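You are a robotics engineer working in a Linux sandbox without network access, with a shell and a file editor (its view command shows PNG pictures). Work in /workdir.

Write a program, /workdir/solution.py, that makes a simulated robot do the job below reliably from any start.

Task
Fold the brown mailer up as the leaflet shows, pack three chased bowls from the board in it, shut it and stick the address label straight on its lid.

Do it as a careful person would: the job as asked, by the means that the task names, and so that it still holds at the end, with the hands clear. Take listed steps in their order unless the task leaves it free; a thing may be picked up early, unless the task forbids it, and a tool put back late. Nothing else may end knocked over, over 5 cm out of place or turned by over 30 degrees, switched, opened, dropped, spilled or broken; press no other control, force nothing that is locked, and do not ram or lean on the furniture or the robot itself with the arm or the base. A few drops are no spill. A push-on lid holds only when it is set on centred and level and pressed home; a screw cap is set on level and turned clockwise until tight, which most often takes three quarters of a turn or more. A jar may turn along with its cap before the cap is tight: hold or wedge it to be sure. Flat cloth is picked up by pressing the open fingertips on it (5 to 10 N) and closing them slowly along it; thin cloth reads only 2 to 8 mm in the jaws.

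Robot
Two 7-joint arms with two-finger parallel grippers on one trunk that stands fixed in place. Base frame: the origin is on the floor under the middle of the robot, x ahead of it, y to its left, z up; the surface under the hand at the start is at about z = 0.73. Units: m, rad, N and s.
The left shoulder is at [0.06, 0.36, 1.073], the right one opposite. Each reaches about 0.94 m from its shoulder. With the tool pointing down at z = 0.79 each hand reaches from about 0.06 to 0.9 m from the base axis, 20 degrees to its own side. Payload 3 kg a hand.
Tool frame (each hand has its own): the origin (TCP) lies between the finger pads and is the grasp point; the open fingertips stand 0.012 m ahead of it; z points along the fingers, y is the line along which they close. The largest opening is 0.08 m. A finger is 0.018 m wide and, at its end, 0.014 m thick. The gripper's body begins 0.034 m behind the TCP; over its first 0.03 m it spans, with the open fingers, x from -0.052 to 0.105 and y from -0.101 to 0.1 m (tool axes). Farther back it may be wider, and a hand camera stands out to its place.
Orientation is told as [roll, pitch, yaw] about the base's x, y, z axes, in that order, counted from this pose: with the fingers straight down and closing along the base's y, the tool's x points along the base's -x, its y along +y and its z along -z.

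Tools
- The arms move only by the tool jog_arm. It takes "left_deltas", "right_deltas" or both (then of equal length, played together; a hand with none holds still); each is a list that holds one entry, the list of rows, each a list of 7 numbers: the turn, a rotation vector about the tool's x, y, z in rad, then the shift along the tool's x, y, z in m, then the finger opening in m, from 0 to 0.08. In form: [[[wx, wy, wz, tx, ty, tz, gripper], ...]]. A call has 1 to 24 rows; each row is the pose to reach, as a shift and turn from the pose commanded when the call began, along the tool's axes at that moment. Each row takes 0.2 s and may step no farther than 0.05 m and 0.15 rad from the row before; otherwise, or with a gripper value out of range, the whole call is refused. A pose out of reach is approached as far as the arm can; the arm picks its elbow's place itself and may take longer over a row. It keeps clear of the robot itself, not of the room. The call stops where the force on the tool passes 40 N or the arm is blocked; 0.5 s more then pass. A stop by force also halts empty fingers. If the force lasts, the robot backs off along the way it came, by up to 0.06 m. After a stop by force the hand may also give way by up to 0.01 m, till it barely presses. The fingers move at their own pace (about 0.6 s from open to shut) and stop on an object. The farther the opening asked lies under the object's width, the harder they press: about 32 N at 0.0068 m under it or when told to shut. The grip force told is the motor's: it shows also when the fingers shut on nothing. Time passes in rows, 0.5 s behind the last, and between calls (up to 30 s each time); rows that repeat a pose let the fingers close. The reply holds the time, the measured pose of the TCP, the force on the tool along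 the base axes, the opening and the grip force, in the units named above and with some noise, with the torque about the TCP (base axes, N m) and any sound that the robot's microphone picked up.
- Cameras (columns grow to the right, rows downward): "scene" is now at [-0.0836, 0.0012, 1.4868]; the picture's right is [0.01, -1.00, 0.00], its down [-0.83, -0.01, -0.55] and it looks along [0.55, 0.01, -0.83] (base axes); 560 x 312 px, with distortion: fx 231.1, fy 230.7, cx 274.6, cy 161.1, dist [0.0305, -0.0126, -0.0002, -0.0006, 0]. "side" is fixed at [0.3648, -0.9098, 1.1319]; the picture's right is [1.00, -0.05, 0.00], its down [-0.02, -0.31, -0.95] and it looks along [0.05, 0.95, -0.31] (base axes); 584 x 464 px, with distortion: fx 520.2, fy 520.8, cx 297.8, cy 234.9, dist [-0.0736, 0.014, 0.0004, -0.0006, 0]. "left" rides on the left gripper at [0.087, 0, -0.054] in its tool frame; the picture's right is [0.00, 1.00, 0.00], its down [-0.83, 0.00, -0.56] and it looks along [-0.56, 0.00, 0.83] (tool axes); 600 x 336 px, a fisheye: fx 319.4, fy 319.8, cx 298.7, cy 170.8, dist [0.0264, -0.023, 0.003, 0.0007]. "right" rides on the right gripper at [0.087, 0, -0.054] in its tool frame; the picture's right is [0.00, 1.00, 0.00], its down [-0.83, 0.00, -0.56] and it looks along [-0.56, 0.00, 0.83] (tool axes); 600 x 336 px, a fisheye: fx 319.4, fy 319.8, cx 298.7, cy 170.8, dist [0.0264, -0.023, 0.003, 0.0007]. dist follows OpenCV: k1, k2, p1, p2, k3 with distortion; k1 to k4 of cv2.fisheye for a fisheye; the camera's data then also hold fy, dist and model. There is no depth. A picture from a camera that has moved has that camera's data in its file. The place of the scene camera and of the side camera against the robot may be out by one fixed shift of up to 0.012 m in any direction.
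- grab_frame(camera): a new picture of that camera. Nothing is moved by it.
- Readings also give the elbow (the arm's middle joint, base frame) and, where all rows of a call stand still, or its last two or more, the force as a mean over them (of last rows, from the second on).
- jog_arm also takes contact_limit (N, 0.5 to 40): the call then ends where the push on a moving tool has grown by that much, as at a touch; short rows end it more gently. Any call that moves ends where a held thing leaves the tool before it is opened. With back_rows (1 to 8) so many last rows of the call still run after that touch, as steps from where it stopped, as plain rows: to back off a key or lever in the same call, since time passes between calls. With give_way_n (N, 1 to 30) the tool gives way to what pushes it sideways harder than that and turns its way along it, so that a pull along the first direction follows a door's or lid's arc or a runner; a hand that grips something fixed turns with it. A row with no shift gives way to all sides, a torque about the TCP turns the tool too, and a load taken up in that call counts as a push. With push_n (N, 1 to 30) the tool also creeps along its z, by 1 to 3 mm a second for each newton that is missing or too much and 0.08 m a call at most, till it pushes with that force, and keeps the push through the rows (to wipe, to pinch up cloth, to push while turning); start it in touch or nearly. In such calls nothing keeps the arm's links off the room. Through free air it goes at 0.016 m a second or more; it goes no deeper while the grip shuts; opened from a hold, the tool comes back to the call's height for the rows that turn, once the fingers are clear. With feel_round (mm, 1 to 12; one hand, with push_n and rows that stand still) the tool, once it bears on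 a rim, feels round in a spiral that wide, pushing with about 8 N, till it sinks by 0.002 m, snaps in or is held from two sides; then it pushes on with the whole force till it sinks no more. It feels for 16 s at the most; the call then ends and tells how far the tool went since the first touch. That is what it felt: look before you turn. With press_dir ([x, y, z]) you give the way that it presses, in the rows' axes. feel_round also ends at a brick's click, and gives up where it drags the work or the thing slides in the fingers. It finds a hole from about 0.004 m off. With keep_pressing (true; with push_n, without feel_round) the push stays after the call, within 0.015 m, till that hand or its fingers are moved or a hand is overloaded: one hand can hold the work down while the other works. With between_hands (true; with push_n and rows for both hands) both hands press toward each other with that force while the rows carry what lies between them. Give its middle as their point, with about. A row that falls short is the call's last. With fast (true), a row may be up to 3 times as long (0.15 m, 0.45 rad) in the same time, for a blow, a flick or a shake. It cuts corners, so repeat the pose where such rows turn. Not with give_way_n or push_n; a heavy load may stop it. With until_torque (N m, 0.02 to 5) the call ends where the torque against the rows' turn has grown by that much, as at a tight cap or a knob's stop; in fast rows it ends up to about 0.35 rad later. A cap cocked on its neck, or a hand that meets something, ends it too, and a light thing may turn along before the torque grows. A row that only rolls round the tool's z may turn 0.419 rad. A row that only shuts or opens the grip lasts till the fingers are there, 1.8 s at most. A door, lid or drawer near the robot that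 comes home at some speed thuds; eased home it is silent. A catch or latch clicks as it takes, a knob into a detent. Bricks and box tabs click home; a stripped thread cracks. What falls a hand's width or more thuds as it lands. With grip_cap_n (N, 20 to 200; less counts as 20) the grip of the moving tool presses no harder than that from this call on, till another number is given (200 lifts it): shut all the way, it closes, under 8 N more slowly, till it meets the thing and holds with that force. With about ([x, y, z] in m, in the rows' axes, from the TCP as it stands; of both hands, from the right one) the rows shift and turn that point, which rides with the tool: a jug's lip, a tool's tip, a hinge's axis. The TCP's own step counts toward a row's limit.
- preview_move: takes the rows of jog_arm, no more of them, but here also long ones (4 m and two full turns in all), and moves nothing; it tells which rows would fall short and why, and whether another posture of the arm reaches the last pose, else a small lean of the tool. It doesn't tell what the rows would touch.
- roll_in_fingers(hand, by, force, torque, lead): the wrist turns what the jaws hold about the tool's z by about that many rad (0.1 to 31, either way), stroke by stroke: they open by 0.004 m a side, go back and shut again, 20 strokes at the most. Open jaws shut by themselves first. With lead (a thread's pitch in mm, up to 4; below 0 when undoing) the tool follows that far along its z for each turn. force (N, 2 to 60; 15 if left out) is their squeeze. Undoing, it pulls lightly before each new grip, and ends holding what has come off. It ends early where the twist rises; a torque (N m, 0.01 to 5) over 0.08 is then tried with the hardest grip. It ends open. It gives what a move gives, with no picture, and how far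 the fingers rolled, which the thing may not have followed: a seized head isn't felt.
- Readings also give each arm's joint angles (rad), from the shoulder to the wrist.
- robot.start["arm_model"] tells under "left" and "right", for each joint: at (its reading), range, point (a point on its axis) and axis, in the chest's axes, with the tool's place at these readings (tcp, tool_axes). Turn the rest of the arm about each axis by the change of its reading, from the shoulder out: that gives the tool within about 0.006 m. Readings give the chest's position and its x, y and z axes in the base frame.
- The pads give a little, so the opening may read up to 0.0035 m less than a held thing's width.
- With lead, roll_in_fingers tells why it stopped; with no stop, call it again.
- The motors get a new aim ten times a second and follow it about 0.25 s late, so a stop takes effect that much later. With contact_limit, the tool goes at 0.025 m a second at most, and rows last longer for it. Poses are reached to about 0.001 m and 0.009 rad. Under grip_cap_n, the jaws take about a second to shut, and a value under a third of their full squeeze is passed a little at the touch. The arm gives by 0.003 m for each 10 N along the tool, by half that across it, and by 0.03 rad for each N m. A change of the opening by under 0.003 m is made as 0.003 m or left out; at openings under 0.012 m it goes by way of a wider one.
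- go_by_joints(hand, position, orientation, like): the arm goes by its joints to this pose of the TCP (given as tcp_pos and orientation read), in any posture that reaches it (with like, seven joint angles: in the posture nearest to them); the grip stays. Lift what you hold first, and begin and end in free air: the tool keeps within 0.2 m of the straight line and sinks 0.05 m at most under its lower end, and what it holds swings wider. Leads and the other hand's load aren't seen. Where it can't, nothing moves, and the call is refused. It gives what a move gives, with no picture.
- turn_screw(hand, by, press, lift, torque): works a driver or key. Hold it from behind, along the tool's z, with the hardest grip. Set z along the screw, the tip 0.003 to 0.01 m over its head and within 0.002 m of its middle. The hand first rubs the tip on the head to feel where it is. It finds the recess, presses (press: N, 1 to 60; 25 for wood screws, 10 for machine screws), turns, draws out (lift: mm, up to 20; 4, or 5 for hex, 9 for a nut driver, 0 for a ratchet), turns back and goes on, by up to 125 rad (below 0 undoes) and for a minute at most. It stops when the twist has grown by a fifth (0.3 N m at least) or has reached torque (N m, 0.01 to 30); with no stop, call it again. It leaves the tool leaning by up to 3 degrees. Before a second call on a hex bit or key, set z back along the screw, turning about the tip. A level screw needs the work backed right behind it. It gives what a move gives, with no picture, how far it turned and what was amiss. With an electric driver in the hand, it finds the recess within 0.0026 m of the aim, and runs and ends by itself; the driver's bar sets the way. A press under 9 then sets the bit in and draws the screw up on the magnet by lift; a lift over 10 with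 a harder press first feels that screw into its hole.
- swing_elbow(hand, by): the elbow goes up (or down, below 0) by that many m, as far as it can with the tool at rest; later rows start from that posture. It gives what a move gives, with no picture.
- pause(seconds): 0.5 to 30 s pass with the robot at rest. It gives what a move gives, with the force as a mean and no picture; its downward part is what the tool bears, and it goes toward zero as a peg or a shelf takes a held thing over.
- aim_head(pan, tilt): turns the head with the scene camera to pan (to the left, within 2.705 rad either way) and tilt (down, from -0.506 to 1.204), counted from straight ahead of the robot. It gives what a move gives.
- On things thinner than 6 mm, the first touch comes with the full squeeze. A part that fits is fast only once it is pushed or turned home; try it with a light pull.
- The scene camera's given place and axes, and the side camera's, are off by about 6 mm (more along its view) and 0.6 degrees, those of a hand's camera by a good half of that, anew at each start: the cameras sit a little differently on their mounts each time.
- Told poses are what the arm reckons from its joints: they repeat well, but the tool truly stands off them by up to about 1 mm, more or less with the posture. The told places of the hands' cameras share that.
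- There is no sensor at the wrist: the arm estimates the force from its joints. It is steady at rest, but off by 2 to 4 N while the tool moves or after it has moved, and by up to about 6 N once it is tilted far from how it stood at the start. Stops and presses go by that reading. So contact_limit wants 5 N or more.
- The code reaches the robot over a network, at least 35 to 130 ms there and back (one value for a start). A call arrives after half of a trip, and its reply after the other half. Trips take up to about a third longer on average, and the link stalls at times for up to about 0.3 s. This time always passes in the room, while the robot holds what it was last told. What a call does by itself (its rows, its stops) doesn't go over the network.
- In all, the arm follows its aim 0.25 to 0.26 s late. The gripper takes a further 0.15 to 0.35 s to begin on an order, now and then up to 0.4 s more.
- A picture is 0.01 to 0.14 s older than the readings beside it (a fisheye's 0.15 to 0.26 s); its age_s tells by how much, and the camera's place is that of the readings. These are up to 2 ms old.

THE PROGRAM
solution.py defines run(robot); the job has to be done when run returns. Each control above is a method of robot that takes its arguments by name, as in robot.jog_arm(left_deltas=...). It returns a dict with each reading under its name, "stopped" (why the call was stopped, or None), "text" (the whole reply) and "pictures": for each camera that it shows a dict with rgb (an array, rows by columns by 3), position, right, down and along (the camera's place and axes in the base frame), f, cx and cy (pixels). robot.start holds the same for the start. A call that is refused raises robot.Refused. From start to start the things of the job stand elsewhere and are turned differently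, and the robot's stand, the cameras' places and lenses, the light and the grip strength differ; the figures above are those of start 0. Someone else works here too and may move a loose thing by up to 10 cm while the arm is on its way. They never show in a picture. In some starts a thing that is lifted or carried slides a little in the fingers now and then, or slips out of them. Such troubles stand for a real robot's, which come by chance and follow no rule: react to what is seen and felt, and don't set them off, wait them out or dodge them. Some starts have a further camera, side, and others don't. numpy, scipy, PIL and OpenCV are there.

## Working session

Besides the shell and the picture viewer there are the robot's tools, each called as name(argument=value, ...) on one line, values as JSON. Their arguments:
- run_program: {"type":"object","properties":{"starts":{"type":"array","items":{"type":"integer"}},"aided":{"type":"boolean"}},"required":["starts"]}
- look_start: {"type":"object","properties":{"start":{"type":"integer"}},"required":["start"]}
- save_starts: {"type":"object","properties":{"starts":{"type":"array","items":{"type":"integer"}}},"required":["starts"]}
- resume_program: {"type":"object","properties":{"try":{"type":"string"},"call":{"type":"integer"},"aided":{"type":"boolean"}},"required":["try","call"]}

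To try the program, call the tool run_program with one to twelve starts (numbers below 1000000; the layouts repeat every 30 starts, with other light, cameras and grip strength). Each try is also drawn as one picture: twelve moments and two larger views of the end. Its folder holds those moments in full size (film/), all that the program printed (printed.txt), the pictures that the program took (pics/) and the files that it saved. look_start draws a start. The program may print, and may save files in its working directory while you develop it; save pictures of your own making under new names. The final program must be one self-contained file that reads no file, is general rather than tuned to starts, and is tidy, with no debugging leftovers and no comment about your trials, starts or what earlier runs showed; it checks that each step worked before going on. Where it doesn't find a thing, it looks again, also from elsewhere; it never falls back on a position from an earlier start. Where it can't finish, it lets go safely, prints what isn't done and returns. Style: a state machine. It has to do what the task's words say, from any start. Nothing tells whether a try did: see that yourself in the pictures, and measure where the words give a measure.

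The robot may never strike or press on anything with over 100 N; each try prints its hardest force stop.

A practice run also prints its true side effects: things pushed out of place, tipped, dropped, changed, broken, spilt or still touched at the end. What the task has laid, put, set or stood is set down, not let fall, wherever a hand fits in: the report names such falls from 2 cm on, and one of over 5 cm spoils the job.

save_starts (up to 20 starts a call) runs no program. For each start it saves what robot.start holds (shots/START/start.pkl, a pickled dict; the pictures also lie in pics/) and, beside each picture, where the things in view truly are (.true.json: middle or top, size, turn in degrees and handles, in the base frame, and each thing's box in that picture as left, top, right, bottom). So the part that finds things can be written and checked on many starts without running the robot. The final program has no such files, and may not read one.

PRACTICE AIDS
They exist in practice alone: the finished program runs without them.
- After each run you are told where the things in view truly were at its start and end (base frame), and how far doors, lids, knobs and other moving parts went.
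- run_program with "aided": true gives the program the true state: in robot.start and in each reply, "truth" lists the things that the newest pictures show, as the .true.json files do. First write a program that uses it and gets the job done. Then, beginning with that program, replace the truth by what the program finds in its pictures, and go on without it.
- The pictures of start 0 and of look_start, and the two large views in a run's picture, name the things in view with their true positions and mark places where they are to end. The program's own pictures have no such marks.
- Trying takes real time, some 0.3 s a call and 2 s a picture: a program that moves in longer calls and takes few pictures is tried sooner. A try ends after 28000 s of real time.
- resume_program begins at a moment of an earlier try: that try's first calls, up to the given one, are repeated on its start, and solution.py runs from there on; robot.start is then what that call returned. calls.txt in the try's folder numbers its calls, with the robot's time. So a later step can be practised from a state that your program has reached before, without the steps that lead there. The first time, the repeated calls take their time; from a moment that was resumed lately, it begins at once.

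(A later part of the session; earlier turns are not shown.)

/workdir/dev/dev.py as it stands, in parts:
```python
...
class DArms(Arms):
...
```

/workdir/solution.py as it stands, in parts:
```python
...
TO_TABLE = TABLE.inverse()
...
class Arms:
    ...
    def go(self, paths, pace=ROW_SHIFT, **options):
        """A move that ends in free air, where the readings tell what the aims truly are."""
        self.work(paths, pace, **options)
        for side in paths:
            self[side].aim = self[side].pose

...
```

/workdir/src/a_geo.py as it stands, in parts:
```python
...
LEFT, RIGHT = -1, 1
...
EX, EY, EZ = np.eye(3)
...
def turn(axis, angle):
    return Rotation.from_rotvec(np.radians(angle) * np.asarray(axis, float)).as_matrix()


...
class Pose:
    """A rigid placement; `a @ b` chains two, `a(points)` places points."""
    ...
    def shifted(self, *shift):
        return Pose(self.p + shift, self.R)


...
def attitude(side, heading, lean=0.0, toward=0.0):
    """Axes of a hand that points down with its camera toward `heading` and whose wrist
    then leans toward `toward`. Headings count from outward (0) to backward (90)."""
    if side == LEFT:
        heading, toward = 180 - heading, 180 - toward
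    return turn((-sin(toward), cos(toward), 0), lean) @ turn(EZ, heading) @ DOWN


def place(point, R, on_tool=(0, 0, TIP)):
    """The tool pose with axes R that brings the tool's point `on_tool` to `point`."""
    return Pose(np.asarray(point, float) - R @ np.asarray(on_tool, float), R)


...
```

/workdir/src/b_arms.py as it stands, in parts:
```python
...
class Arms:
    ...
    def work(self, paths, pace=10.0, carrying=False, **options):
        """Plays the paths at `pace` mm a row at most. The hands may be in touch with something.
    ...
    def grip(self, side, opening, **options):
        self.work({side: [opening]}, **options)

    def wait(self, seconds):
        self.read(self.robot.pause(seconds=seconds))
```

```bash
cd /workdir; cat dev/dev.py dev/chk.py dev/kin.py dev/k2.py dev/fake.py dev/lg.py cam.py
```

```text
# ---- dev helpers
import pickle
np.set_printoptions(precision=1,suppress=True,linewidth=200)
def short(n): return ''.join(w[0] for w in n[13:].split()).upper() if 'lid'!=n[13:] else 'LID'
TN={'front wall':'front','back wall':'back','lid':'lid','tuck flap':'tuck'}
for _s in HAND.values():
    TN.update({f'{_s} front ear':f'{_s} front ear',f'{_s} back ear':f'{_s} back ear',f'{_s} outer wall':f'{_s} outer',f'{_s} wall top':f'{_s} top',f'{_s} inner wall':f'{_s} inner',f'{_s} lid wing':f'{_s} wing'})
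PRESET={}; LOG=[]
def reach(side,T):
    d=T.inverse()((side*360,60,343))+(0,0,207); return np.hypot(np.hypot(d[0],d[1])-88,d[2])
START=[None]
def fk(h,q,S=None):
    S=S or START[0]
    m=S['arm_model'][h]; R=np.eye(3); t=np.array(S['chest position'],float); P=[];A=[]
    for p,a,q0,qq in zip(m['point'],m['axis'],m['at'],q):
        p=np.array(p);a=np.array(a)/np.linalg.norm(a); P.append(R@p+t); A.append(R@a)
        r=Rotation.from_rotvec(a*(qq-q0)).as_matrix(); t=t+R@(p-r@p); R=R@r
    return np.array(P),np.array(A),R@np.array(m['tcp'])+t,R@np.array(m['tool_axes']).T
def caps(h,q):
    P,A,tcp,R=fk(h,q); W=P[5]; f=-A[4] if A[4]@(W-P[3])<0 else A[4]; n=A[5]*(-1 if h=='left' else 1); z=R[:,2]
    c7=tcp-0.207*z
    return {'fork':(W+.085*n,W+.085*n-.13*f,.043),'fore':(W-.26*f,W-.17*f+.03*n,.055),'l6':(W-.01*n,W+.04*n,.048),'l6b':(W,c7,.045),'l7':(c7-.04*z,c7+.09*z,.045),'elbow':(P[3]-.06*A[3],P[3]+.06*A[3],.06)}
def segd(a,b,c,d):
    s=np.linspace(0,1,12)[:,None]; p=a+s*(b-a); u=d-c; t=np.clip((p-c)@u/(u@u),0,1)[:,None]; return np.linalg.norm(p-c-t*u,axis=1).min()
def gap(ql,qr):
    L,R=caps('left',ql),caps('right',qr)
    return min((round(1000*(segd(a,b,c,d)-r-s)),i,j) for i,(a,b,r) in L.items() for j,(c,d,s) in R.items())
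class DArms(Arms):
    brief=False
    def __init__(s,robot):
        START[0]=robot.start; super().__init__(robot); s.ang=dict(PRESET); s.box=Pose(); s.truth={}; s.note(robot.start); s.quiet=False
    def note(s,r):
        o=[]
        for t in r.get('truth') or []:
            s.truth[t['name']]=t
            if 'now' in t and t['name'].startswith('brown'):
                s.ang[TN[t['name'][13:]]]=t['now']
                if abs(t['now'])>0.4 and not (s.brief and any(w in t['name'] for w in (' ear',' wall'))): o.append(short(t['name'])+'=%.0f'%t['now'])
            if t['name']=='brown mailer':
                p=TO_TABLE(1000*np.array(t['centre'])); s.box=Pose((p[0],p[1],0),turn(EZ,t['yaw']+90)); o.append(f"M={p[0]:.0f},{p[1]:.0f},{p[2]:.0f},y{t['yaw']+90:.0f},t{t['tilt']}")
        return o
    def see(s,tag='',cams=('scene',),save=True):
        o=[]
        for c in cams:
            g=s.robot.grab_frame(camera=c); o+=[x for x in s.note(g) if x not in o]
            if save and tag:
                cv2.imwrite(f'{tag}_{c}.png',g['pictures'][c]['rgb'][...,::-1]); pickle.dump({**s.reply,**g},open(f'{tag}_{c}.pkl','wb'))
        print('   <%s>'%tag,' '.join(o))
    def jog(s,rows,**kw):
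        n=len(next(iter(rows.values()))); w=(1e9,'',0)
        for i in range(n):
            q={k:(rows[k][i] if k in rows else (s[k].pose,s[k].opening)) for k in HAND}
            if np.linalg.norm(q[LEFT][0].p-q[RIGHT][0].p)<330:
                d=hh(*q[LEFT],*q[RIGHT])
                if d[0]<w[0]: w=(d[0],d[1],i)
        for k in rows:
            r=max(reach(k,p) for p,_ in rows[k])
            if r>700: print(f'   ?? reach {HAND[k]} {r:.0f}')
        if w[0]<6: print(f'   ?? hand-hand {w[0]:.0f} {w[1]} row {w[2]}/{n} t={s.reply["time"]:.0f}')
        return super().jog(rows,**kw)
    def read(s,r):
        super().read(r); LOG.append({k:v for k,v in r.items() if k not in ('pictures','truth')}); pickle.dump(LOG,open('log.pkl','wb'))
        g=gap(r['left_joint angles'],r['right_joint angles'])
        if g[0]<25: print('   gap',g,f"t={r['time']:.0f}",r['left_joint angles'][4],r['right_joint angles'][4])
        for l in s.reply['text'].split('\n'):
            if l and not l.startswith(('time','left_','right_','chest','head','left joints allow','right joints allow','stops so far')): print('   !!',l[:160])
        return r
    def sh(s,tag,*sides):
        o=f'[{tag}] t={s.reply["time"]:.0f}'
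        for k in sides:
            h=s[k]; o+=f' {h.name[0]} tip={s.box.inverse()(h.pose((0,0,TIP)))} e={h.pose.p-h.aim.p} F={h.force} w={h.width:.1f}'
        print(o)

# ---- dev only: clearance checks
def _poly_pts(P,d=3.0):
    xy=P[:,:2]; lo=xy.min(0); hi=xy.max(0); out=[]
    for a,b in zip(xy,np.roll(xy,-1,0)):
        n=max(2,int(np.linalg.norm(b-a)/d)); out+=list(np.linspace(a,b,n,endpoint=False))
    for x in np.arange(lo[0]+3,hi[0],6):
        for y in np.arange(lo[1]+3,hi[1],6):
            if cv2.pointPolygonTest(xy.astype(np.float32),(float(x),float(y)),False)>0: out.append((x,y))
    out=np.array(out); return np.c_[out,np.full(len(out),MID)]
PPTS={n:_poly_pts(v[3]) for n,v in PANELS.items()}
BOXN=['tip','tip','fin','fin','fin2','fin2','body','body2','block','stalk','cam','wrist']
def box_sdf(P,B):
    c=(B[:,0]+B[:,1])/2; h=(B[:,1]-B[:,0])/2
    q=np.abs(P[:,None,:]-c)-h
    d=np.linalg.norm(np.maximum(q,0),axis=2)+np.minimum(q.max(2),0)
    q=np.stack([np.hypot(P[:,0],P[:,1])-44,q[:,-1,2]],1)
    d[:,-1]=np.linalg.norm(np.maximum(q,0),axis=1)+np.minimum(q.max(1),0)
    return d
_hp={}
def hand_pts(w):
    w=round(w)
    if w not in _hp:
        out=[];lab=[]
        for i,(lo,hi) in enumerate(hand_boxes(w)[:-1]):
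            g=np.stack(np.meshgrid(*[np.linspace(a,b,max(2,int((b-a)/9)+1)) for a,b in zip(lo,hi)],indexing='ij'),-1).reshape(-1,3)
            e=((np.abs(g-lo)<1e-6)|(np.abs(g-hi)<1e-6)).sum(1)>=2
            out+=list(g[e]); lab+=[i]*e.sum()
        for z in np.linspace(-108,-270,10):
            for a in range(0,360,24): out.append((44*cos(a),44*sin(a),z)); lab.append(11)
        _hp[w]=(np.array(out),np.array(lab))
    return _hp[w]
def hh(A,wa,B,wb):
    best=(1e9,'')
    for (A,wa,B,wb,sw) in ((A,wa,B,wb,0),(B,wb,A,wa,1)):
        P,l=hand_pts(wa); d=box_sdf((B.inverse()@A)(P),hand_boxes(wb)); i,j=np.unravel_index(d.argmin(),d.shape)
        n=(BOXN[l[i]],BOXN[j])
        if d[i,j]<best[0]: best=(d[i,j],'/'.join(n[::-1] if sw else n))
    return best
def hcard(T,w,angles,frame=Pose(),skip=()):
    """clearance of each panel to the hand; fingers are ignored on the panels in skip"""
    F=fold(angles); out={}; B=hand_boxes(w); Ti=T.inverse()@frame
    for n in PANELS:
        d=box_sdf((Ti@F[n])(PPTS[n]),B).min(0)-MID
        if n in skip: d[:6]=1e3
        out[n]=(d.min(),BOXN[d.argmin()])
    return out
def worst(d,k=2):
    return ' '.join(f'{n}:{v[1]}={v[0]:.0f}' for n,v in sorted(d.items(),key=lambda t:t[1][0])[:k])
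def henv(T,w):
    P,l=hand_pts(w); Q=T(P); m=l>=2
    lo=Q[m][:,2].min(); low=Q[Q[:,2]<85]; low2=Q[Q[:,2]<38]
    return lo,(low[:,0].min(),low[:,0].max()) if len(low) else (0,0),(low2[:,0].min(),low2[:,0].max()) if len(low2) else (0,0)
import pickle,numpy as np,sys
sys.path.insert(0,'/workdir')
from scipy.spatial.transform import Rotation as Rot
S=pickle.load(open('/workdir/shots/19/start.pkl','rb'))
def fk(h,q,S=S):
    m=S['arm_model'][h]; R=np.eye(3); t=np.array(S['chest position'],float); P=[];A=[]
    for p,a,q0,qq in zip(m['point'],m['axis'],m['at'],q):
        p=np.array(p);a=np.array(a)/np.linalg.norm(a); P.append(R@p+t); A.append(R@a)
        r=Rot.from_rotvec(a*(qq-q0)).as_matrix(); t=t+R@(p-r@p); R=R@r
    return np.array(P),np.array(A),R@np.array(m['tcp'])+t,R@np.array(m['tool_axes']).T
def caps(h,q):
    P,A,tcp,R=fk(h,q); W=P[5]; f=-A[4] if A[4]@(W-P[3])<0 else A[4]; n=A[5]*(-1 if h=='left' else 1); z=R[:,2]
    c7=tcp-0.207*z
    return {'fork':(W+.085*n,W+.085*n-.13*f,.043),'fore':(W-.26*f,W-.17*f+.03*n,.055),'l6':(W-.01*n,W+.04*n,.048),'l6b':(W,c7,.045),'l7':(c7-.04*z,c7+.09*z,.045),'elbow':(P[3]-.06*A[3],P[3]+.06*A[3],.06)}
def segd(a,b,c,d):
    s=np.linspace(0,1,12)[:,None]; p=a+s*(b-a); u=d-c; t=np.clip((p-c)@u/(u@u),0,1)[:,None]; return np.linalg.norm(p-c-t*u,axis=1).min()
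def gap(ql,qr):
    L,R=caps('left',ql),caps('right',qr)
    return min((round(1000*(segd(a,b,c,d)-r-s)),i,j) for i,(a,b,r) in L.items() for j,(c,d,s) in R.items())
if __name__=='__main__':
    import cv2,cam
    d=pickle.load(open(sys.argv[1],'rb')); pic=d['pictures']['scene']; im=cv2.resize(pic['rgb'][...,::-1],None,fx=2.4,fy=2.4,interpolation=cv2.INTER_CUBIC)
    for h in ('left','right'):
        print(h,fk(h,d[h+'_joint angles'])[2],d[h+'_tcp_pos'])
        for k,(a,b,r) in caps(h,d[h+'_joint angles']).items():
            for p in (a,b):
                u=np.array(cam.project(pic,p[None]))[0].ravel()[:2]*2.4; dep=(p-np.array(pic['position']))@np.array(pic['along'])
                cv2.circle(im,tuple(int(x) for x in u),int(r/dep*pic['f']*2.4),(0,0,255) if k=='fork' else (0,200,0),1)
    print(gap(d['left_joint angles'],d['right_joint angles'])); cv2.imwrite('/workdir/v/a.png',im[50:560,150:1200])
from kin import *
exec(open('/workdir/src/a_geo.py').read()); exec(open('/workdir/src/b_arms.py').read())
np.set_printoptions(precision=2,suppress=True,linewidth=200)
def jac(h,q):
    P,A,t,R=fk(h,q); return np.vstack([np.cross(A,t-P).T,A.T*0.3]),t,R
def ik(h,q,T):
    B=TABLE@T; q=np.array(q,float)
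    for _ in range(60):
        J,t,R=jac(h,q); e=np.r_[B.p/1000-t,0.3*Rot.from_matrix(B.R@R.T).as_rotvec()]
        if np.linalg.norm(e)<1e-5: break
        d=J.T@np.linalg.solve(J@J.T+1e-5*np.eye(6),e); q+=d*min(1,0.2/np.abs(d).max())
    return q
def pose(h,q):
    _,_,t,R=fk(h,q); return TO_TABLE@Pose(t*1000,R)
def null(h,q):
    return np.linalg.svd(jac(h,q)[0])[2][-1]
def family(h,q,n=40,st=0.1):
    T=pose(h,q); out=[np.array(q)]
    for sg in (1,-1):
        x=np.array(q); v=null(h,x)*sg
        for _ in range(n):
            w=null(h,x); v=w*np.sign(w@v); x=ik(h,x+st*v,T); out=out+[x] if sg>0 else [x]+out
    return out
if __name__=='__main__':
    ql=[0.201, 0.581, 0.442, 2.363, 0.613, -0.148, -0.175]; qr=[0.218, 0.483, 0.401, 2.41, 0.944, 0.201, -1.932]
    for q in family('right',qr,30)[::5]: print('R',q,fk('right',q)[0][3],gap(ql,q))
    for q in family('left',ql,30)[::5]: print('L',q,fk('left',q)[0][3],gap(q,qr))
"""dry run: fake.py [try] -> runs solution.py against a kinematic stand-in, from the last pickled picture of that try"""
import sys,pickle,runpy,numpy as np,os,glob
from scipy.spatial.transform import Rotation as Rot
D=np.diag([-1.,1,-1])
class Fake:
    class Refused(Exception): pass
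    def __init__(s,start):
        s.start=start; s.st={k:v for k,v in start.items() if k!='truth'}; s.st['text']=''; s.st['stopped']=None; s.first=True; s.n=0
    def jog_arm(s,**kw):
        s.n+=1
        for h in('left','right'):
            if h+'_deltas' in kw:
                rows=np.array(kw[h+'_deltas'][0]); assert len(rows)<=24
                prev=np.zeros(7)
                for r in rows:
                    assert np.linalg.norm(r[3:6]-prev[3:6])<=0.05,'shift'; assert (Rot.from_rotvec(prev[:3]).inv()*Rot.from_rotvec(r[:3])).magnitude()<=0.15,'turn'; assert 0<=r[6]<=0.08; prev=r
                R=Rot.from_euler('xyz',s.st[h+'_orientation']).as_matrix()@D
                s.st[h+'_tcp_pos']=list(np.array(s.st[h+'_tcp_pos'])+R@r[3:6]); s.st[h+'_orientation']=list(Rot.from_matrix(R@Rot.from_rotvec(r[:3]).as_matrix()@D).as_euler('xyz')); s.st[h+'_gripper_width']=r[6]
        s.st['time']+=0.5+0.2*len(rows); return dict(s.st)
    def pause(s,seconds): s.st['time']+=seconds; return dict(s.st)
    def aim_head(s,**k): return dict(s.st)
    def grab_frame(s,camera):
        r=dict(s.st); r['pictures']={camera:next(iter(s.start['pictures'].values()))}; return r
f=sys.argv[1]
start={**pickle.load(open('/workdir/shots/19/start.pkl','rb')),**pickle.load(open(f,'rb'))}
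os.makedirs('/tmp/fake',exist_ok=True); os.chdir('/tmp/fake')
runpy.run_path('/workdir/solution.py')['run'](Fake(start))
import sys; sys.path.insert(0,'/workdir/dev')
from kin import *
np.set_printoptions(precision=2,suppress=True,linewidth=220)
L=pickle.load(open(f'/workdir/runs/{sys.argv[1]}/log.pkl','rb')); a,b=float(sys.argv[2]),float(sys.argv[3])
for r in L:
    if a<=r['time']<=b:
        print(f"{r['time']:.0f}",*[f"{h[0]} {np.array(r[h+'_tcp_pos'])*1000//1} F{np.round(r[h+'_contact_force'])} q{np.array(r[h+'_joint angles'])}" for h in ('left','right')],gap(r['left_joint angles'],r['right_joint angles']))
import numpy as np, cv2
def project(c,P):
    P=np.asarray(P,float)-c['position']
    X=P@c['right'];Y=P@c['down'];Z=P@c['along']
    d=c['dist']
    if c['model']=='fisheye':
        r=np.hypot(X,Y)+1e-12; th=np.arctan2(r,Z); t2=th*th
        td=th*(1+t2*(d[0]+t2*(d[1]+t2*(d[2]+t2*d[3]))))
        x=X/r*td;y=Y/r*td
    else:
        x=X/Z;y=Y/Z;r2=x*x+y*y
        k=1+r2*(d[0]+r2*(d[1]+r2*d[4]))
        x,y=x*k+2*d[2]*x*y+d[3]*(r2+2*x*x), y*k+d[2]*(r2+2*y*y)+2*d[3]*x*y
    return np.stack([c['f']*x+c['cx'],c['fy']*y+c['cy']],-1)
def ortho(c,o,ex,ey,xr,yr,res):
    xs=np.arange(xr[0],xr[1],res); ys=np.arange(yr[1],yr[0],-res)
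    P=np.asarray(o)+xs[None,:,None]*np.asarray(ex)+ys[:,None,None]*np.asarray(ey)
    uv=project(c,P).astype(np.float32)
    return cv2.remap(c['rgb'],uv[...,0],uv[...,1],cv2.INTER_CUBIC)
def grid(im,xr,yr,res,step=10,major=50):
    im=im[...,::-1].copy()
    for x in range(int(np.ceil(xr[0]*1000/step))*step,int(xr[1]*1000),step):
        u=int(round((x/1000-xr[0])/res)); cv2.line(im,(u,0),(u,im.shape[0] if x%major==0 else 10),(255,255,0),1)
        if x%(2*step)==0: cv2.putText(im,str(x),(u-14,24),0,0.4,(0,255,255),1)
    for y in range(int(np.ceil(yr[0]*1000/step))*step,int(yr[1]*1000),step):
        v=int(round((yr[1]-y/1000)/res)); cv2.line(im,(0,v),(im.shape[1] if y%major==0 else 10,v),(255,255,0),1)
        if y%(2*step)==0: cv2.putText(im,str(y),(12,v+4),0,0.4,(0,255,255),1)
    return im
```

View /workdir/start0/pics/000_scene.png

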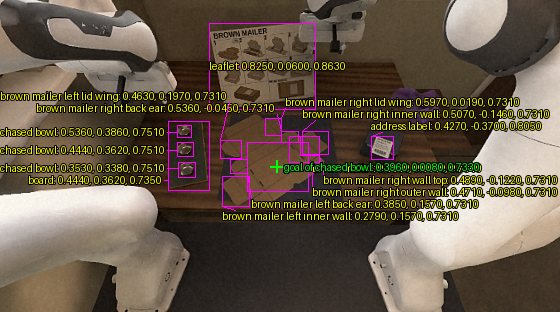

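```bash
cd /workdir; ls runs/003_start0; python3 - <<'E'
import pickle,json,glob
for s in (19,0,21):
    seen={}
    for f in glob.glob(f'shots/{s}/pics/*.true.json')+glob.glob(f'shots/{s}/*.true.json'):
        d=json.load(open(f))
        for t in (d if isinstance(d,list) else d.get('things',d)):
            if 'label' in t['name'] or 'feeder' in t['name']: seen[t['name']]=t
    print(s,seen)
E
```

```text
away.pkl
away.png
blank0.pkl
blank0.png
blank2.pkl
blank2.png
blank3.pkl
blank3.png
blank4.pkl
blank4.png
bowl0.pkl
bowl0.png
bowl1.pkl
bowl1.png
calls.txt
film
film.png
label0.pkl
label0.png
label1.pkl
label1.png
label2.pkl
label2.png
leaf0.pkl
leaf0.png
leaf2.pkl
leaf2.png
leaf3.pkl
leaf3.png
leaf4.pkl
leaf4.png
leaf5.pkl
leaf5.png
leaf6.pkl
leaf6.png
leaf7.pkl
leaf7.png
leaf8.pkl
leaf8.png
pics
printed.txt
solution.py
19 {'address label': {'name': 'address label', 'centre': [0.528, -0.323, 0.805], 'size': [0.06, 0.08, 0.0], 'yaw': -92.0, 'tilt': 0, 'foot_top_z': [0.804, 0.806], 'box': [-65, 107, -39, 153]}}
0 {'address label': {'name': 'address label', 'centre': [0.427, -0.37, 0.805], 'size': [0.06, 0.08, 0.0], 'yaw': -116.0, 'tilt': 0, 'foot_top_z': [0.804, 0.806]}}
21 {'address label': {'name': 'address label', 'centre': [0.7, -0.219, 0.805], 'size': [0.06, 0.08, 0.0], 'yaw': -83.0, 'tilt': 0, 'foot_top_z': [0.804, 0.806], 'box': [-39, 216, -6, 251]}}
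```

```bash
cd /workdir; python3 - <<'E'
import cv2,numpy as np
a=[cv2.imread(f'runs/003_start0/{n}.png') for n in ('label0','label1','label2','leaf7')]
print([x.shape for x in a])
cv2.imwrite('v/a.png',np.vstack([np.hstack(a[:2]),np.hstack(a[2:])]))
E
```

```text
[(336, 600, 3), (336, 600, 3), (336, 600, 3), (336, 600, 3)]
```

View /workdir/v/a.png

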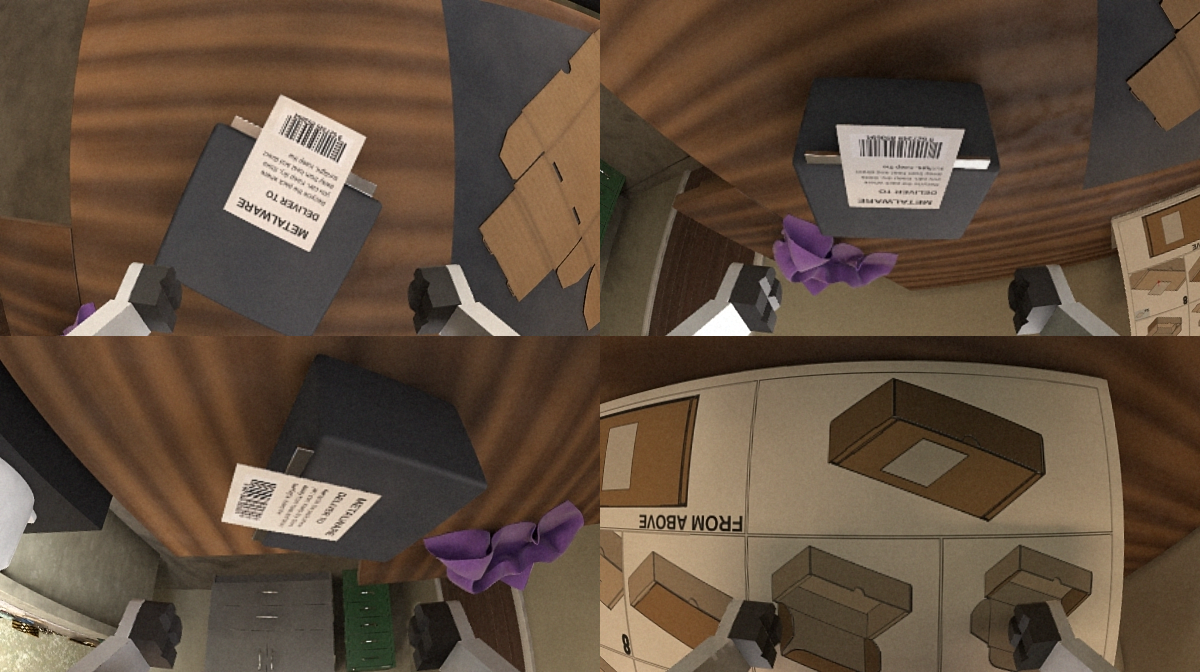

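```bash
cd /workdir; cat > dev/e20.py <<'E'
def run(robot):
    a=DArms(robot); t=[t for t in robot.start['truth'] if t['name']=='address label'][0]
    L=Pose(TO_TABLE(1000*np.array(t['centre'])),turn(EZ,t['yaw']+90)); print(L.p,t['yaw'])
    R=attitude(RIGHT,0,48,-90); P=L@place((0,-24,0),R)
    def see(tag):
        a.see(tag,('left','right')); print(tag,[ (k,v) for k,v in a.truth['address label'].items() if k in('centre','yaw','tilt','size','foot_top_z')],a[RIGHT].force,a[RIGHT].width,a[RIGHT].joints)
    a.go({RIGHT:[44,P.shifted(0,-40,130),P@Pose((0,0,-50))],LEFT:[L@place((-110,-20,40),attitude(LEFT,0,0))@Pose((0,0,0))@Pose(R=np.eye(3))]})
    a.go({LEFT:[L@place((-120,-20,50),attitude(LEFT,0,35,0))]})
    a.go({RIGHT:[P]},10); see('a')
    a.grip(RIGHT,0); see('b')
    for k,d in enumerate((10,25,45,80)):
        a.work({RIGHT:[P.shifted(0,-0.2*d,d)]},4); see(f'c{k}')
    a.wait(3); see('d')
E
dev/mk e20.py
```

```text
(no output)
```

run_program(starts=[19], aided=true)

```text
start 19: the program ran to its end; ended at 23 s after 23 calls; force stops 0; side effects: parcel label is still touched; picture: runs/055_start19/film.png
truly, at the start (base frame, m): brown mailer middle [0.546, 0.001, 0.731], turned -90.0 degrees; chased bowl middle [0.619, 0.35, 0.751], turned -71.0 degrees; brown mailer inside top [0.55, 0.001, 0.733], turned -90.0 degrees; chased bowl middle [0.529, 0.318, 0.751], turned -71.0 degrees; chased bowl middle [0.709, 0.381, 0.751], turned -71.0 degrees; address label middle [0.528, -0.323, 0.805], turned -92.0 degrees; brown mailer right front ear middle [0.462, -0.125, 0.731], turned to -0.0 degrees (shut 90.0, open 0.0); brown mailer front wall middle [0.461, 0.001, 0.731], turned to 0.0 degrees (shut 90.0, open 0.0); brown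 mailer right outer wall middle [0.546, -0.129, 0.731], turned to -0.0 degrees (shut 90.0, open 0.0); brown mailer right wall top middle [0.546, -0.159, 0.731], turned to 0.0 degrees (shut 90.0, open 0.0); brown mailer right inner wall middle [0.546, -0.188, 0.731], turned to 0.0 degrees (shut 90.0, open 0.0); brown mailer right back ear middle [0.631, -0.125, 0.731], turned to 0.0 degrees (shut 90.0, open 0.0); brown mailer back wall middle [0.632, 0.001, 0.731], turned to -0.0 degrees (shut 90.0, open 0.0); brown mailer left front ear middle [0.462, 0.127, 0.731], turned to -0.0 degrees (shut 90.0, open 0.0); brown mailer left outer wall middle [0.546, 0.131, 0.731], turned to -0.0 degrees (shut 90.0, open 0.0); board middle [0.619, 0.35, 0.735], turned -71.0 degrees
truly, at the end (base frame, m): brown mailer middle [0.546, 0.001, 0.731], turned -90.0 degrees; chased bowl middle [0.619, 0.35, 0.751], turned -71.0 degrees; brown mailer inside top [0.55, 0.001, 0.733], turned -90.0 degrees; chased bowl middle [0.529, 0.318, 0.751], turned -71.0 degrees; chased bowl middle [0.709, 0.381, 0.751], turned -71.0 degrees; address label middle [0.508, -0.324, 0.865], turned -92.0 degrees; brown mailer right inner wall middle [0.546, -0.188, 0.731], turned to 0.0 degrees (shut 90.0, open 0.0); brown mailer right wall top middle [0.546, -0.159, 0.731], turned to 0.0 degrees (shut 90.0, open 0.0); brown mailer right outer wall middle [0.546, -0.129, 0.731], turned to -0.0 degrees (shut 90.0, open 0.0); label feeder middle [0.571, -0.324, 0.767], turned -92.0 degrees; brown mailer right front ear middle [0.462, -0.125, 0.731], turned to -0.0 degrees (shut 90.0, open 0.0); brown mailer right back ear middle [0.631, -0.125, 0.731], turned to 0.0 degrees (shut 90.0, open 0.0); brown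 mailer front wall middle [0.461, 0.001, 0.731], turned to 0.0 degrees (shut 90.0, open 0.0); brown mailer right lid wing middle [0.717, -0.11, 0.731], turned to 0.0 degrees (shut 90.0, open 0.0); brown mailer back wall middle [0.632, 0.001, 0.731], turned to -0.0 degrees (shut 90.0, open 0.0); brown mailer lid middle [0.716, 0.001, 0.731], turned to -0.0 degrees (shut 90.0, open 0.0)
truly, parts that move: brown mailer right front ear turns from 90 (shut) to 0 (open) degrees: -0 at the start, -0 to -0 on the way, -0 at the end; brown mailer front wall turns from 90 (shut) to 0 (open) degrees: 0 at the start, 0 to 0 on the way, 0 at the end; brown mailer right outer wall turns from 90 (shut) to 0 (open) degrees: -0 at the start, -0 to -0 on the way, -0 at the end; brown mailer right wall top turns from 90 (shut) to 0 (open) degrees: 0 at the start, 0 to 0 on the way, 0 at the end; brown mailer right inner wall turns from 90 (shut) to 0 (open) degrees: 0 at the start, 0 to 0 on the way, 0 at the end; brown mailer right back ear turns from 90 (shut) to 0 (open) degrees: 0 at the start, 0 to 0 on the way, 0 at the end; brown mailer back wall turns from 90 (shut) to 0 (open) degrees: -0 at the start, -0 to -0 on the way, -0 at the end; brown mailer left front ear turns from 90 (shut) to 0 (open) degrees: -0 at the start, -0 to -0 on the way, -0 at the end
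[323. 528.  75.] -92.0
   <a> M=-1,546,1,y0,t0
a [('centre', [0.528, -0.323, 0.805]), ('size', [0.06, 0.08, 0.0]), ('yaw', -92.0), ('tilt', 0), ('foot_top_z', [0.804, 0.806])] [ 1.3 -1.9  1.8] 44.0 [ 1.9 -0.6 -2.   2.7 -2.8  0.7  0.8]
   <b> M=-1,546,1,y0,t0
b [('centre', [0.531, -0.323, 0.813]), ('size', [0.06, 0.08, 0.0]), ('yaw', -92.0), ('tilt', 0), ('foot_top_z', [0.805, 0.821])] [ 0.7 -5.2 31. ] 0.7 [ 1.9 -0.6 -2.   2.7 -2.8  0.7  0.8]
   <c0> M=-1,546,1,y0,t0
c0 [('centre', [0.53, -0.325, 0.814]), ('size', [0.06, 0.08, 0.0]), ('yaw', -92.0), ('tilt', 0), ('foot_top_z', [0.805, 0.823])] [-0.6 -1.4  2.3] 0.2 [ 1.9 -0.5 -2.   2.7 -2.8  0.7  0.8]
   <c1> M=-1,546,1,y0,t0
c1 [('centre', [0.526, -0.325, 0.821]), ('size', [0.06, 0.08, 0.0]), ('yaw', -92.0), ('tilt', 22), ('foot_top_z', [0.805, 0.838])] [ 0.6 -0.8  1.5] 0.3 [ 1.8 -0.5 -1.9  2.7 -2.7  0.6  0.8]
   <c2> M=-1,546,1,y0,t0
c2 [('centre', [0.517, -0.325, 0.832]), ('size', [0.06, 0.08, 0.0]), ('yaw', -92.0), ('tilt', 42), ('foot_top_z', [0.805, 0.858])] [1.3 0.7 0.5] 0.3 [ 1.7 -0.4 -1.8  2.7 -2.7  0.6  0.9]
   <c3> M=-1,546,1,y0,t0
c3 [('centre', [0.508, -0.325, 0.865]), ('size', [0.06, 0.08, 0.0]), ('yaw', -92.0), ('tilt', 46), ('foot_top_z', [0.836, 0.893])] [ 1.2 -0.4  0.5] 0.3 [ 1.4 -0.3 -1.4  2.7 -2.7  0.5  0.9]
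   <d> M=-1,546,1,y0,t0
d [('centre', [0.508, -0.324, 0.865]), ('size', [0.06, 0.08, 0.0]), ('yaw', -92.0), ('tilt', 46), ('foot_top_z', [0.836, 0.893])] [ 0.9 -0.1  0.4] 0.3 [ 1.4 -0.3 -1.4  2.7 -2.7  0.5  0.9]
```

```bash
cd /workdir; python3 - <<'E'
import cv2,numpy as np
n=['a_left','b_left','c1_left','c2_left','a_right','d_right']
a=[cv2.imread(f'runs/055_start19/{k}.png') for k in n]
cv2.imwrite('v/a.png',np.vstack([np.hstack(a[:2]),np.hstack(a[2:4]),np.hstack(a[4:])]))
E
```

```text
(no output)
```

View /workdir/v/a.png

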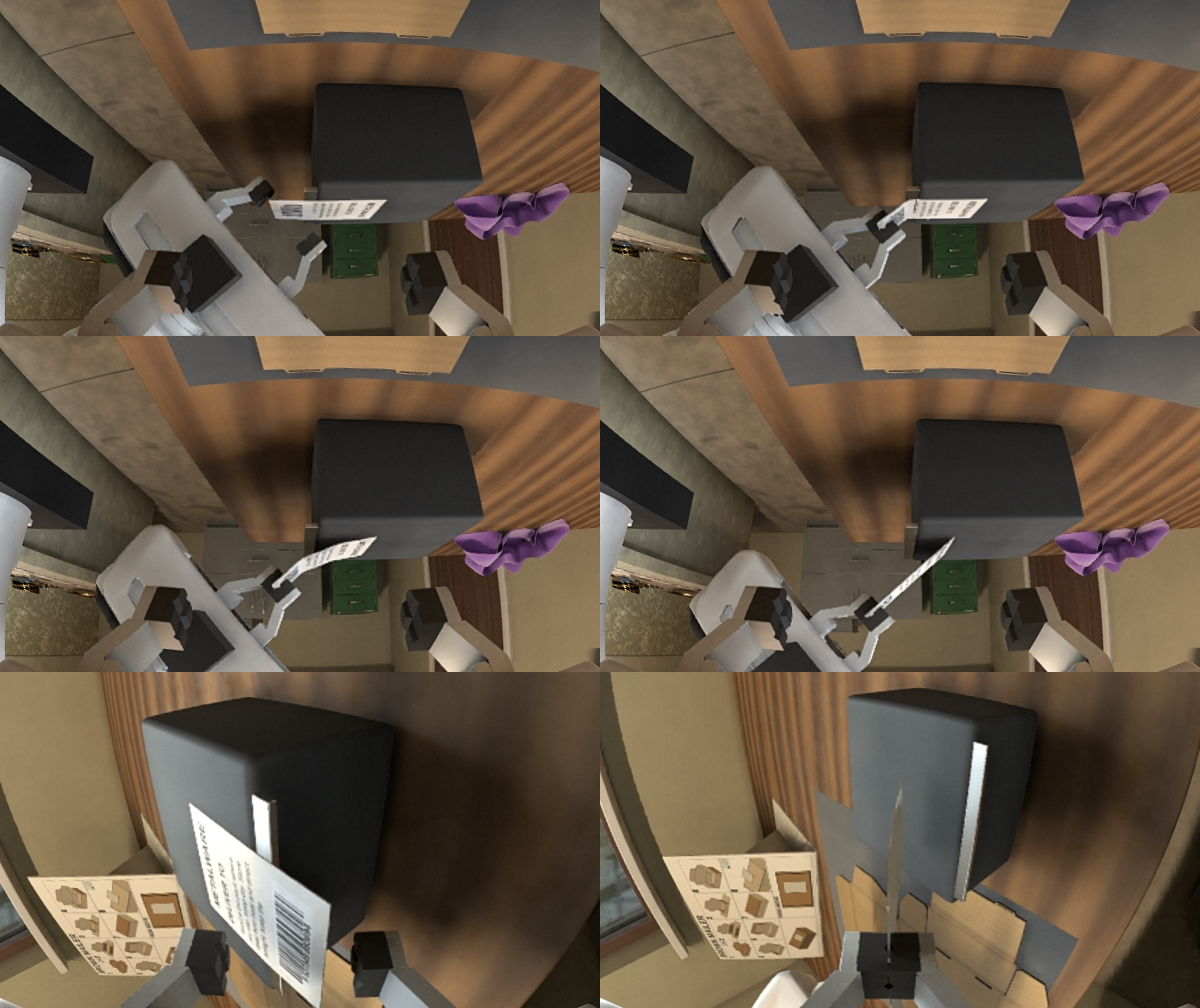

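```bash
cd /workdir; python3 - <<'E'
import pickle,numpy as np,cv2
d=pickle.load(open('runs/003_start0/away.pkl','rb')); print(d.keys())
import subprocess
print(subprocess.run("grep -n -B3 'away' runs/003_start0/solution.py | head -20; grep -l 'rot' dev/e*.py",shell=True,capture_output=True,text=True).stdout)
for s in range(0,30,3):
    S=pickle.load(open(f'shots/{s}/start.pkl','rb')); print(s,np.round(S['left_tcp_pos'],2),np.round(S['right_tcp_pos'],2),np.round(S['left_orientation'],1),np.round(S['right_orientation'],1),np.round(S['head pan, tilt'],2),np.round(S['pictures']['scene']['position'],2),S['chest position'],list(S['pictures']),round(S['pictures']['scene']['f']),round(S['pictures']['left']['f']),S['pictures']['left']['rgb'].shape,S['pictures']['scene']['rgb'].shape)
cv2.imwrite('v/a.png',cv2.resize(cv2.imread('runs/003_start0/away.png'),None,fx=1.6,fy=1.6,interpolation=cv2.INTER_CUBIC))
E
```

```text
dict_keys(['stopped', 'text', 'taken', 'truth', 'pictures'])
29-    f=np.array([np.cos(yaw),np.sin(yaw),0]); l=np.array([-f[1],f[0],0])
30-    nrm=-f*np.cos(0.5)+np.array([0,0,1])*np.sin(0.5)
31-    up=f*np.sin(0.5)+np.array([0,0,1])*np.cos(0.5)
32:    shot('left',np.array([0.35,0.5,1.1]),R0,'away')
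dev/e1.py
dev/e13.py
dev/e2.py
dev/e3.py
dev/e4.py
dev/e5.py

0 [0.42 0.38 1.03] [ 0.68 -0.16  1.02] [0. 0. 0.] [-0.  0.  0.] [0.01 0.99] [-0.08  0.    1.49] [0.0001, -0.0, 1.0731] ['scene', 'right', 'left', 'side'] 231 319 (336, 600, 3) (312, 560, 3)
3 [0.53 0.33 1.01] [ 0.56 -0.11  1.06] [0. 0. 0.] [-0.  0.  0.] [-0.06  0.93] [-0.08 -0.    1.49] [-0.0, -0.0003, 1.0731] ['scene', 'right', 'left', 'side'] 204 319 (336, 600, 3) (312, 560, 3)
6 [0.55 0.34 0.97] [ 0.67 -0.19  0.98] [ 0. -0.  0.] [0. 0. 0.] [-0.    0.85] [-0.07 -0.    1.5 ] [0.0, -0.0001, 1.0729] ['scene', 'right', 'left', 'side'] 267 319 (336, 600, 3) (312, 560, 3)
9 [0.53 0.24 1.04] [ 0.56 -0.12  1.03] [0. 0. 0.] [0. 0. 0.] [-0.02  0.8 ] [-0.07 -0.    1.5 ] [0.0001, -0.0001, 1.0731] ['scene', 'right', 'left', 'side'] 263 319 (336, 600, 3) (312, 560, 3)
12 [0.45 0.4  1.03] [ 0.68 -0.16  1.  ] [0. 0. 0.] [ 0.  0. -0.] [0.13 0.81] [-0.07  0.01  1.5 ] [0.0001, -0.0002, 1.0731] ['scene', 'right', 'left', 'side'] 224 319 (336, 600, 3) (312, 560, 3)
15 [0.43 0.3  1.06] [ 0.65 -0.02  1.01] [0. 0. 0.] [0. 0. 0.] [0.15 0.87] [-0.08  0.01  1.5 ] [-0.0, -0.0, 1.0728] ['scene', 'right', 'left', 'side'] 196 319 (336, 600, 3) (312, 560, 3)
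18 [0.51 0.29 0.99] [ 0.63 -0.17  0.97] [0. 0. 0.] [0. 0. 0.] [0.09 0.87] [-0.08  0.01  1.5 ] [0.0001, -0.0001, 1.0731] ['scene', 'right', 'left', 'side'] 205 319 (336, 600, 3) (312, 560, 3)
21 [0.45 0.43 1.01] [0.66 0.   1.05] [-0.  0.  0.] [0. 0. 0.] [0.18 0.76] [-0.07  0.02  1.51] [0.0, -0.0002, 1.0729] ['scene', 'right', 'left', 'side'] 213 319 (336, 600, 3) (312, 560, 3)
24 [0.62 0.3  1.03] [ 0.56 -0.14  0.99] [0. 0. 0.] [0. 0. 0.] [-0.09  0.9 ] [-0.08 -0.01  1.49] [-0.0001, 0.0002, 1.073] ['scene', 'right', 'left', 'side'] 205 319 (336, 600, 3) (312, 560, 3)
27 [0.52 0.36 1.07] [ 0.58 -0.13  0.98] [0. 0. 0.] [0. 0. 0.] [-0.1   1.05] [-0.09 -0.01  1.48] [-0.0001, 0.0002, 1.073] ['scene', 'right', 'left', 'side'] 256 319 (336, 600, 3) (312, 560, 3)
```

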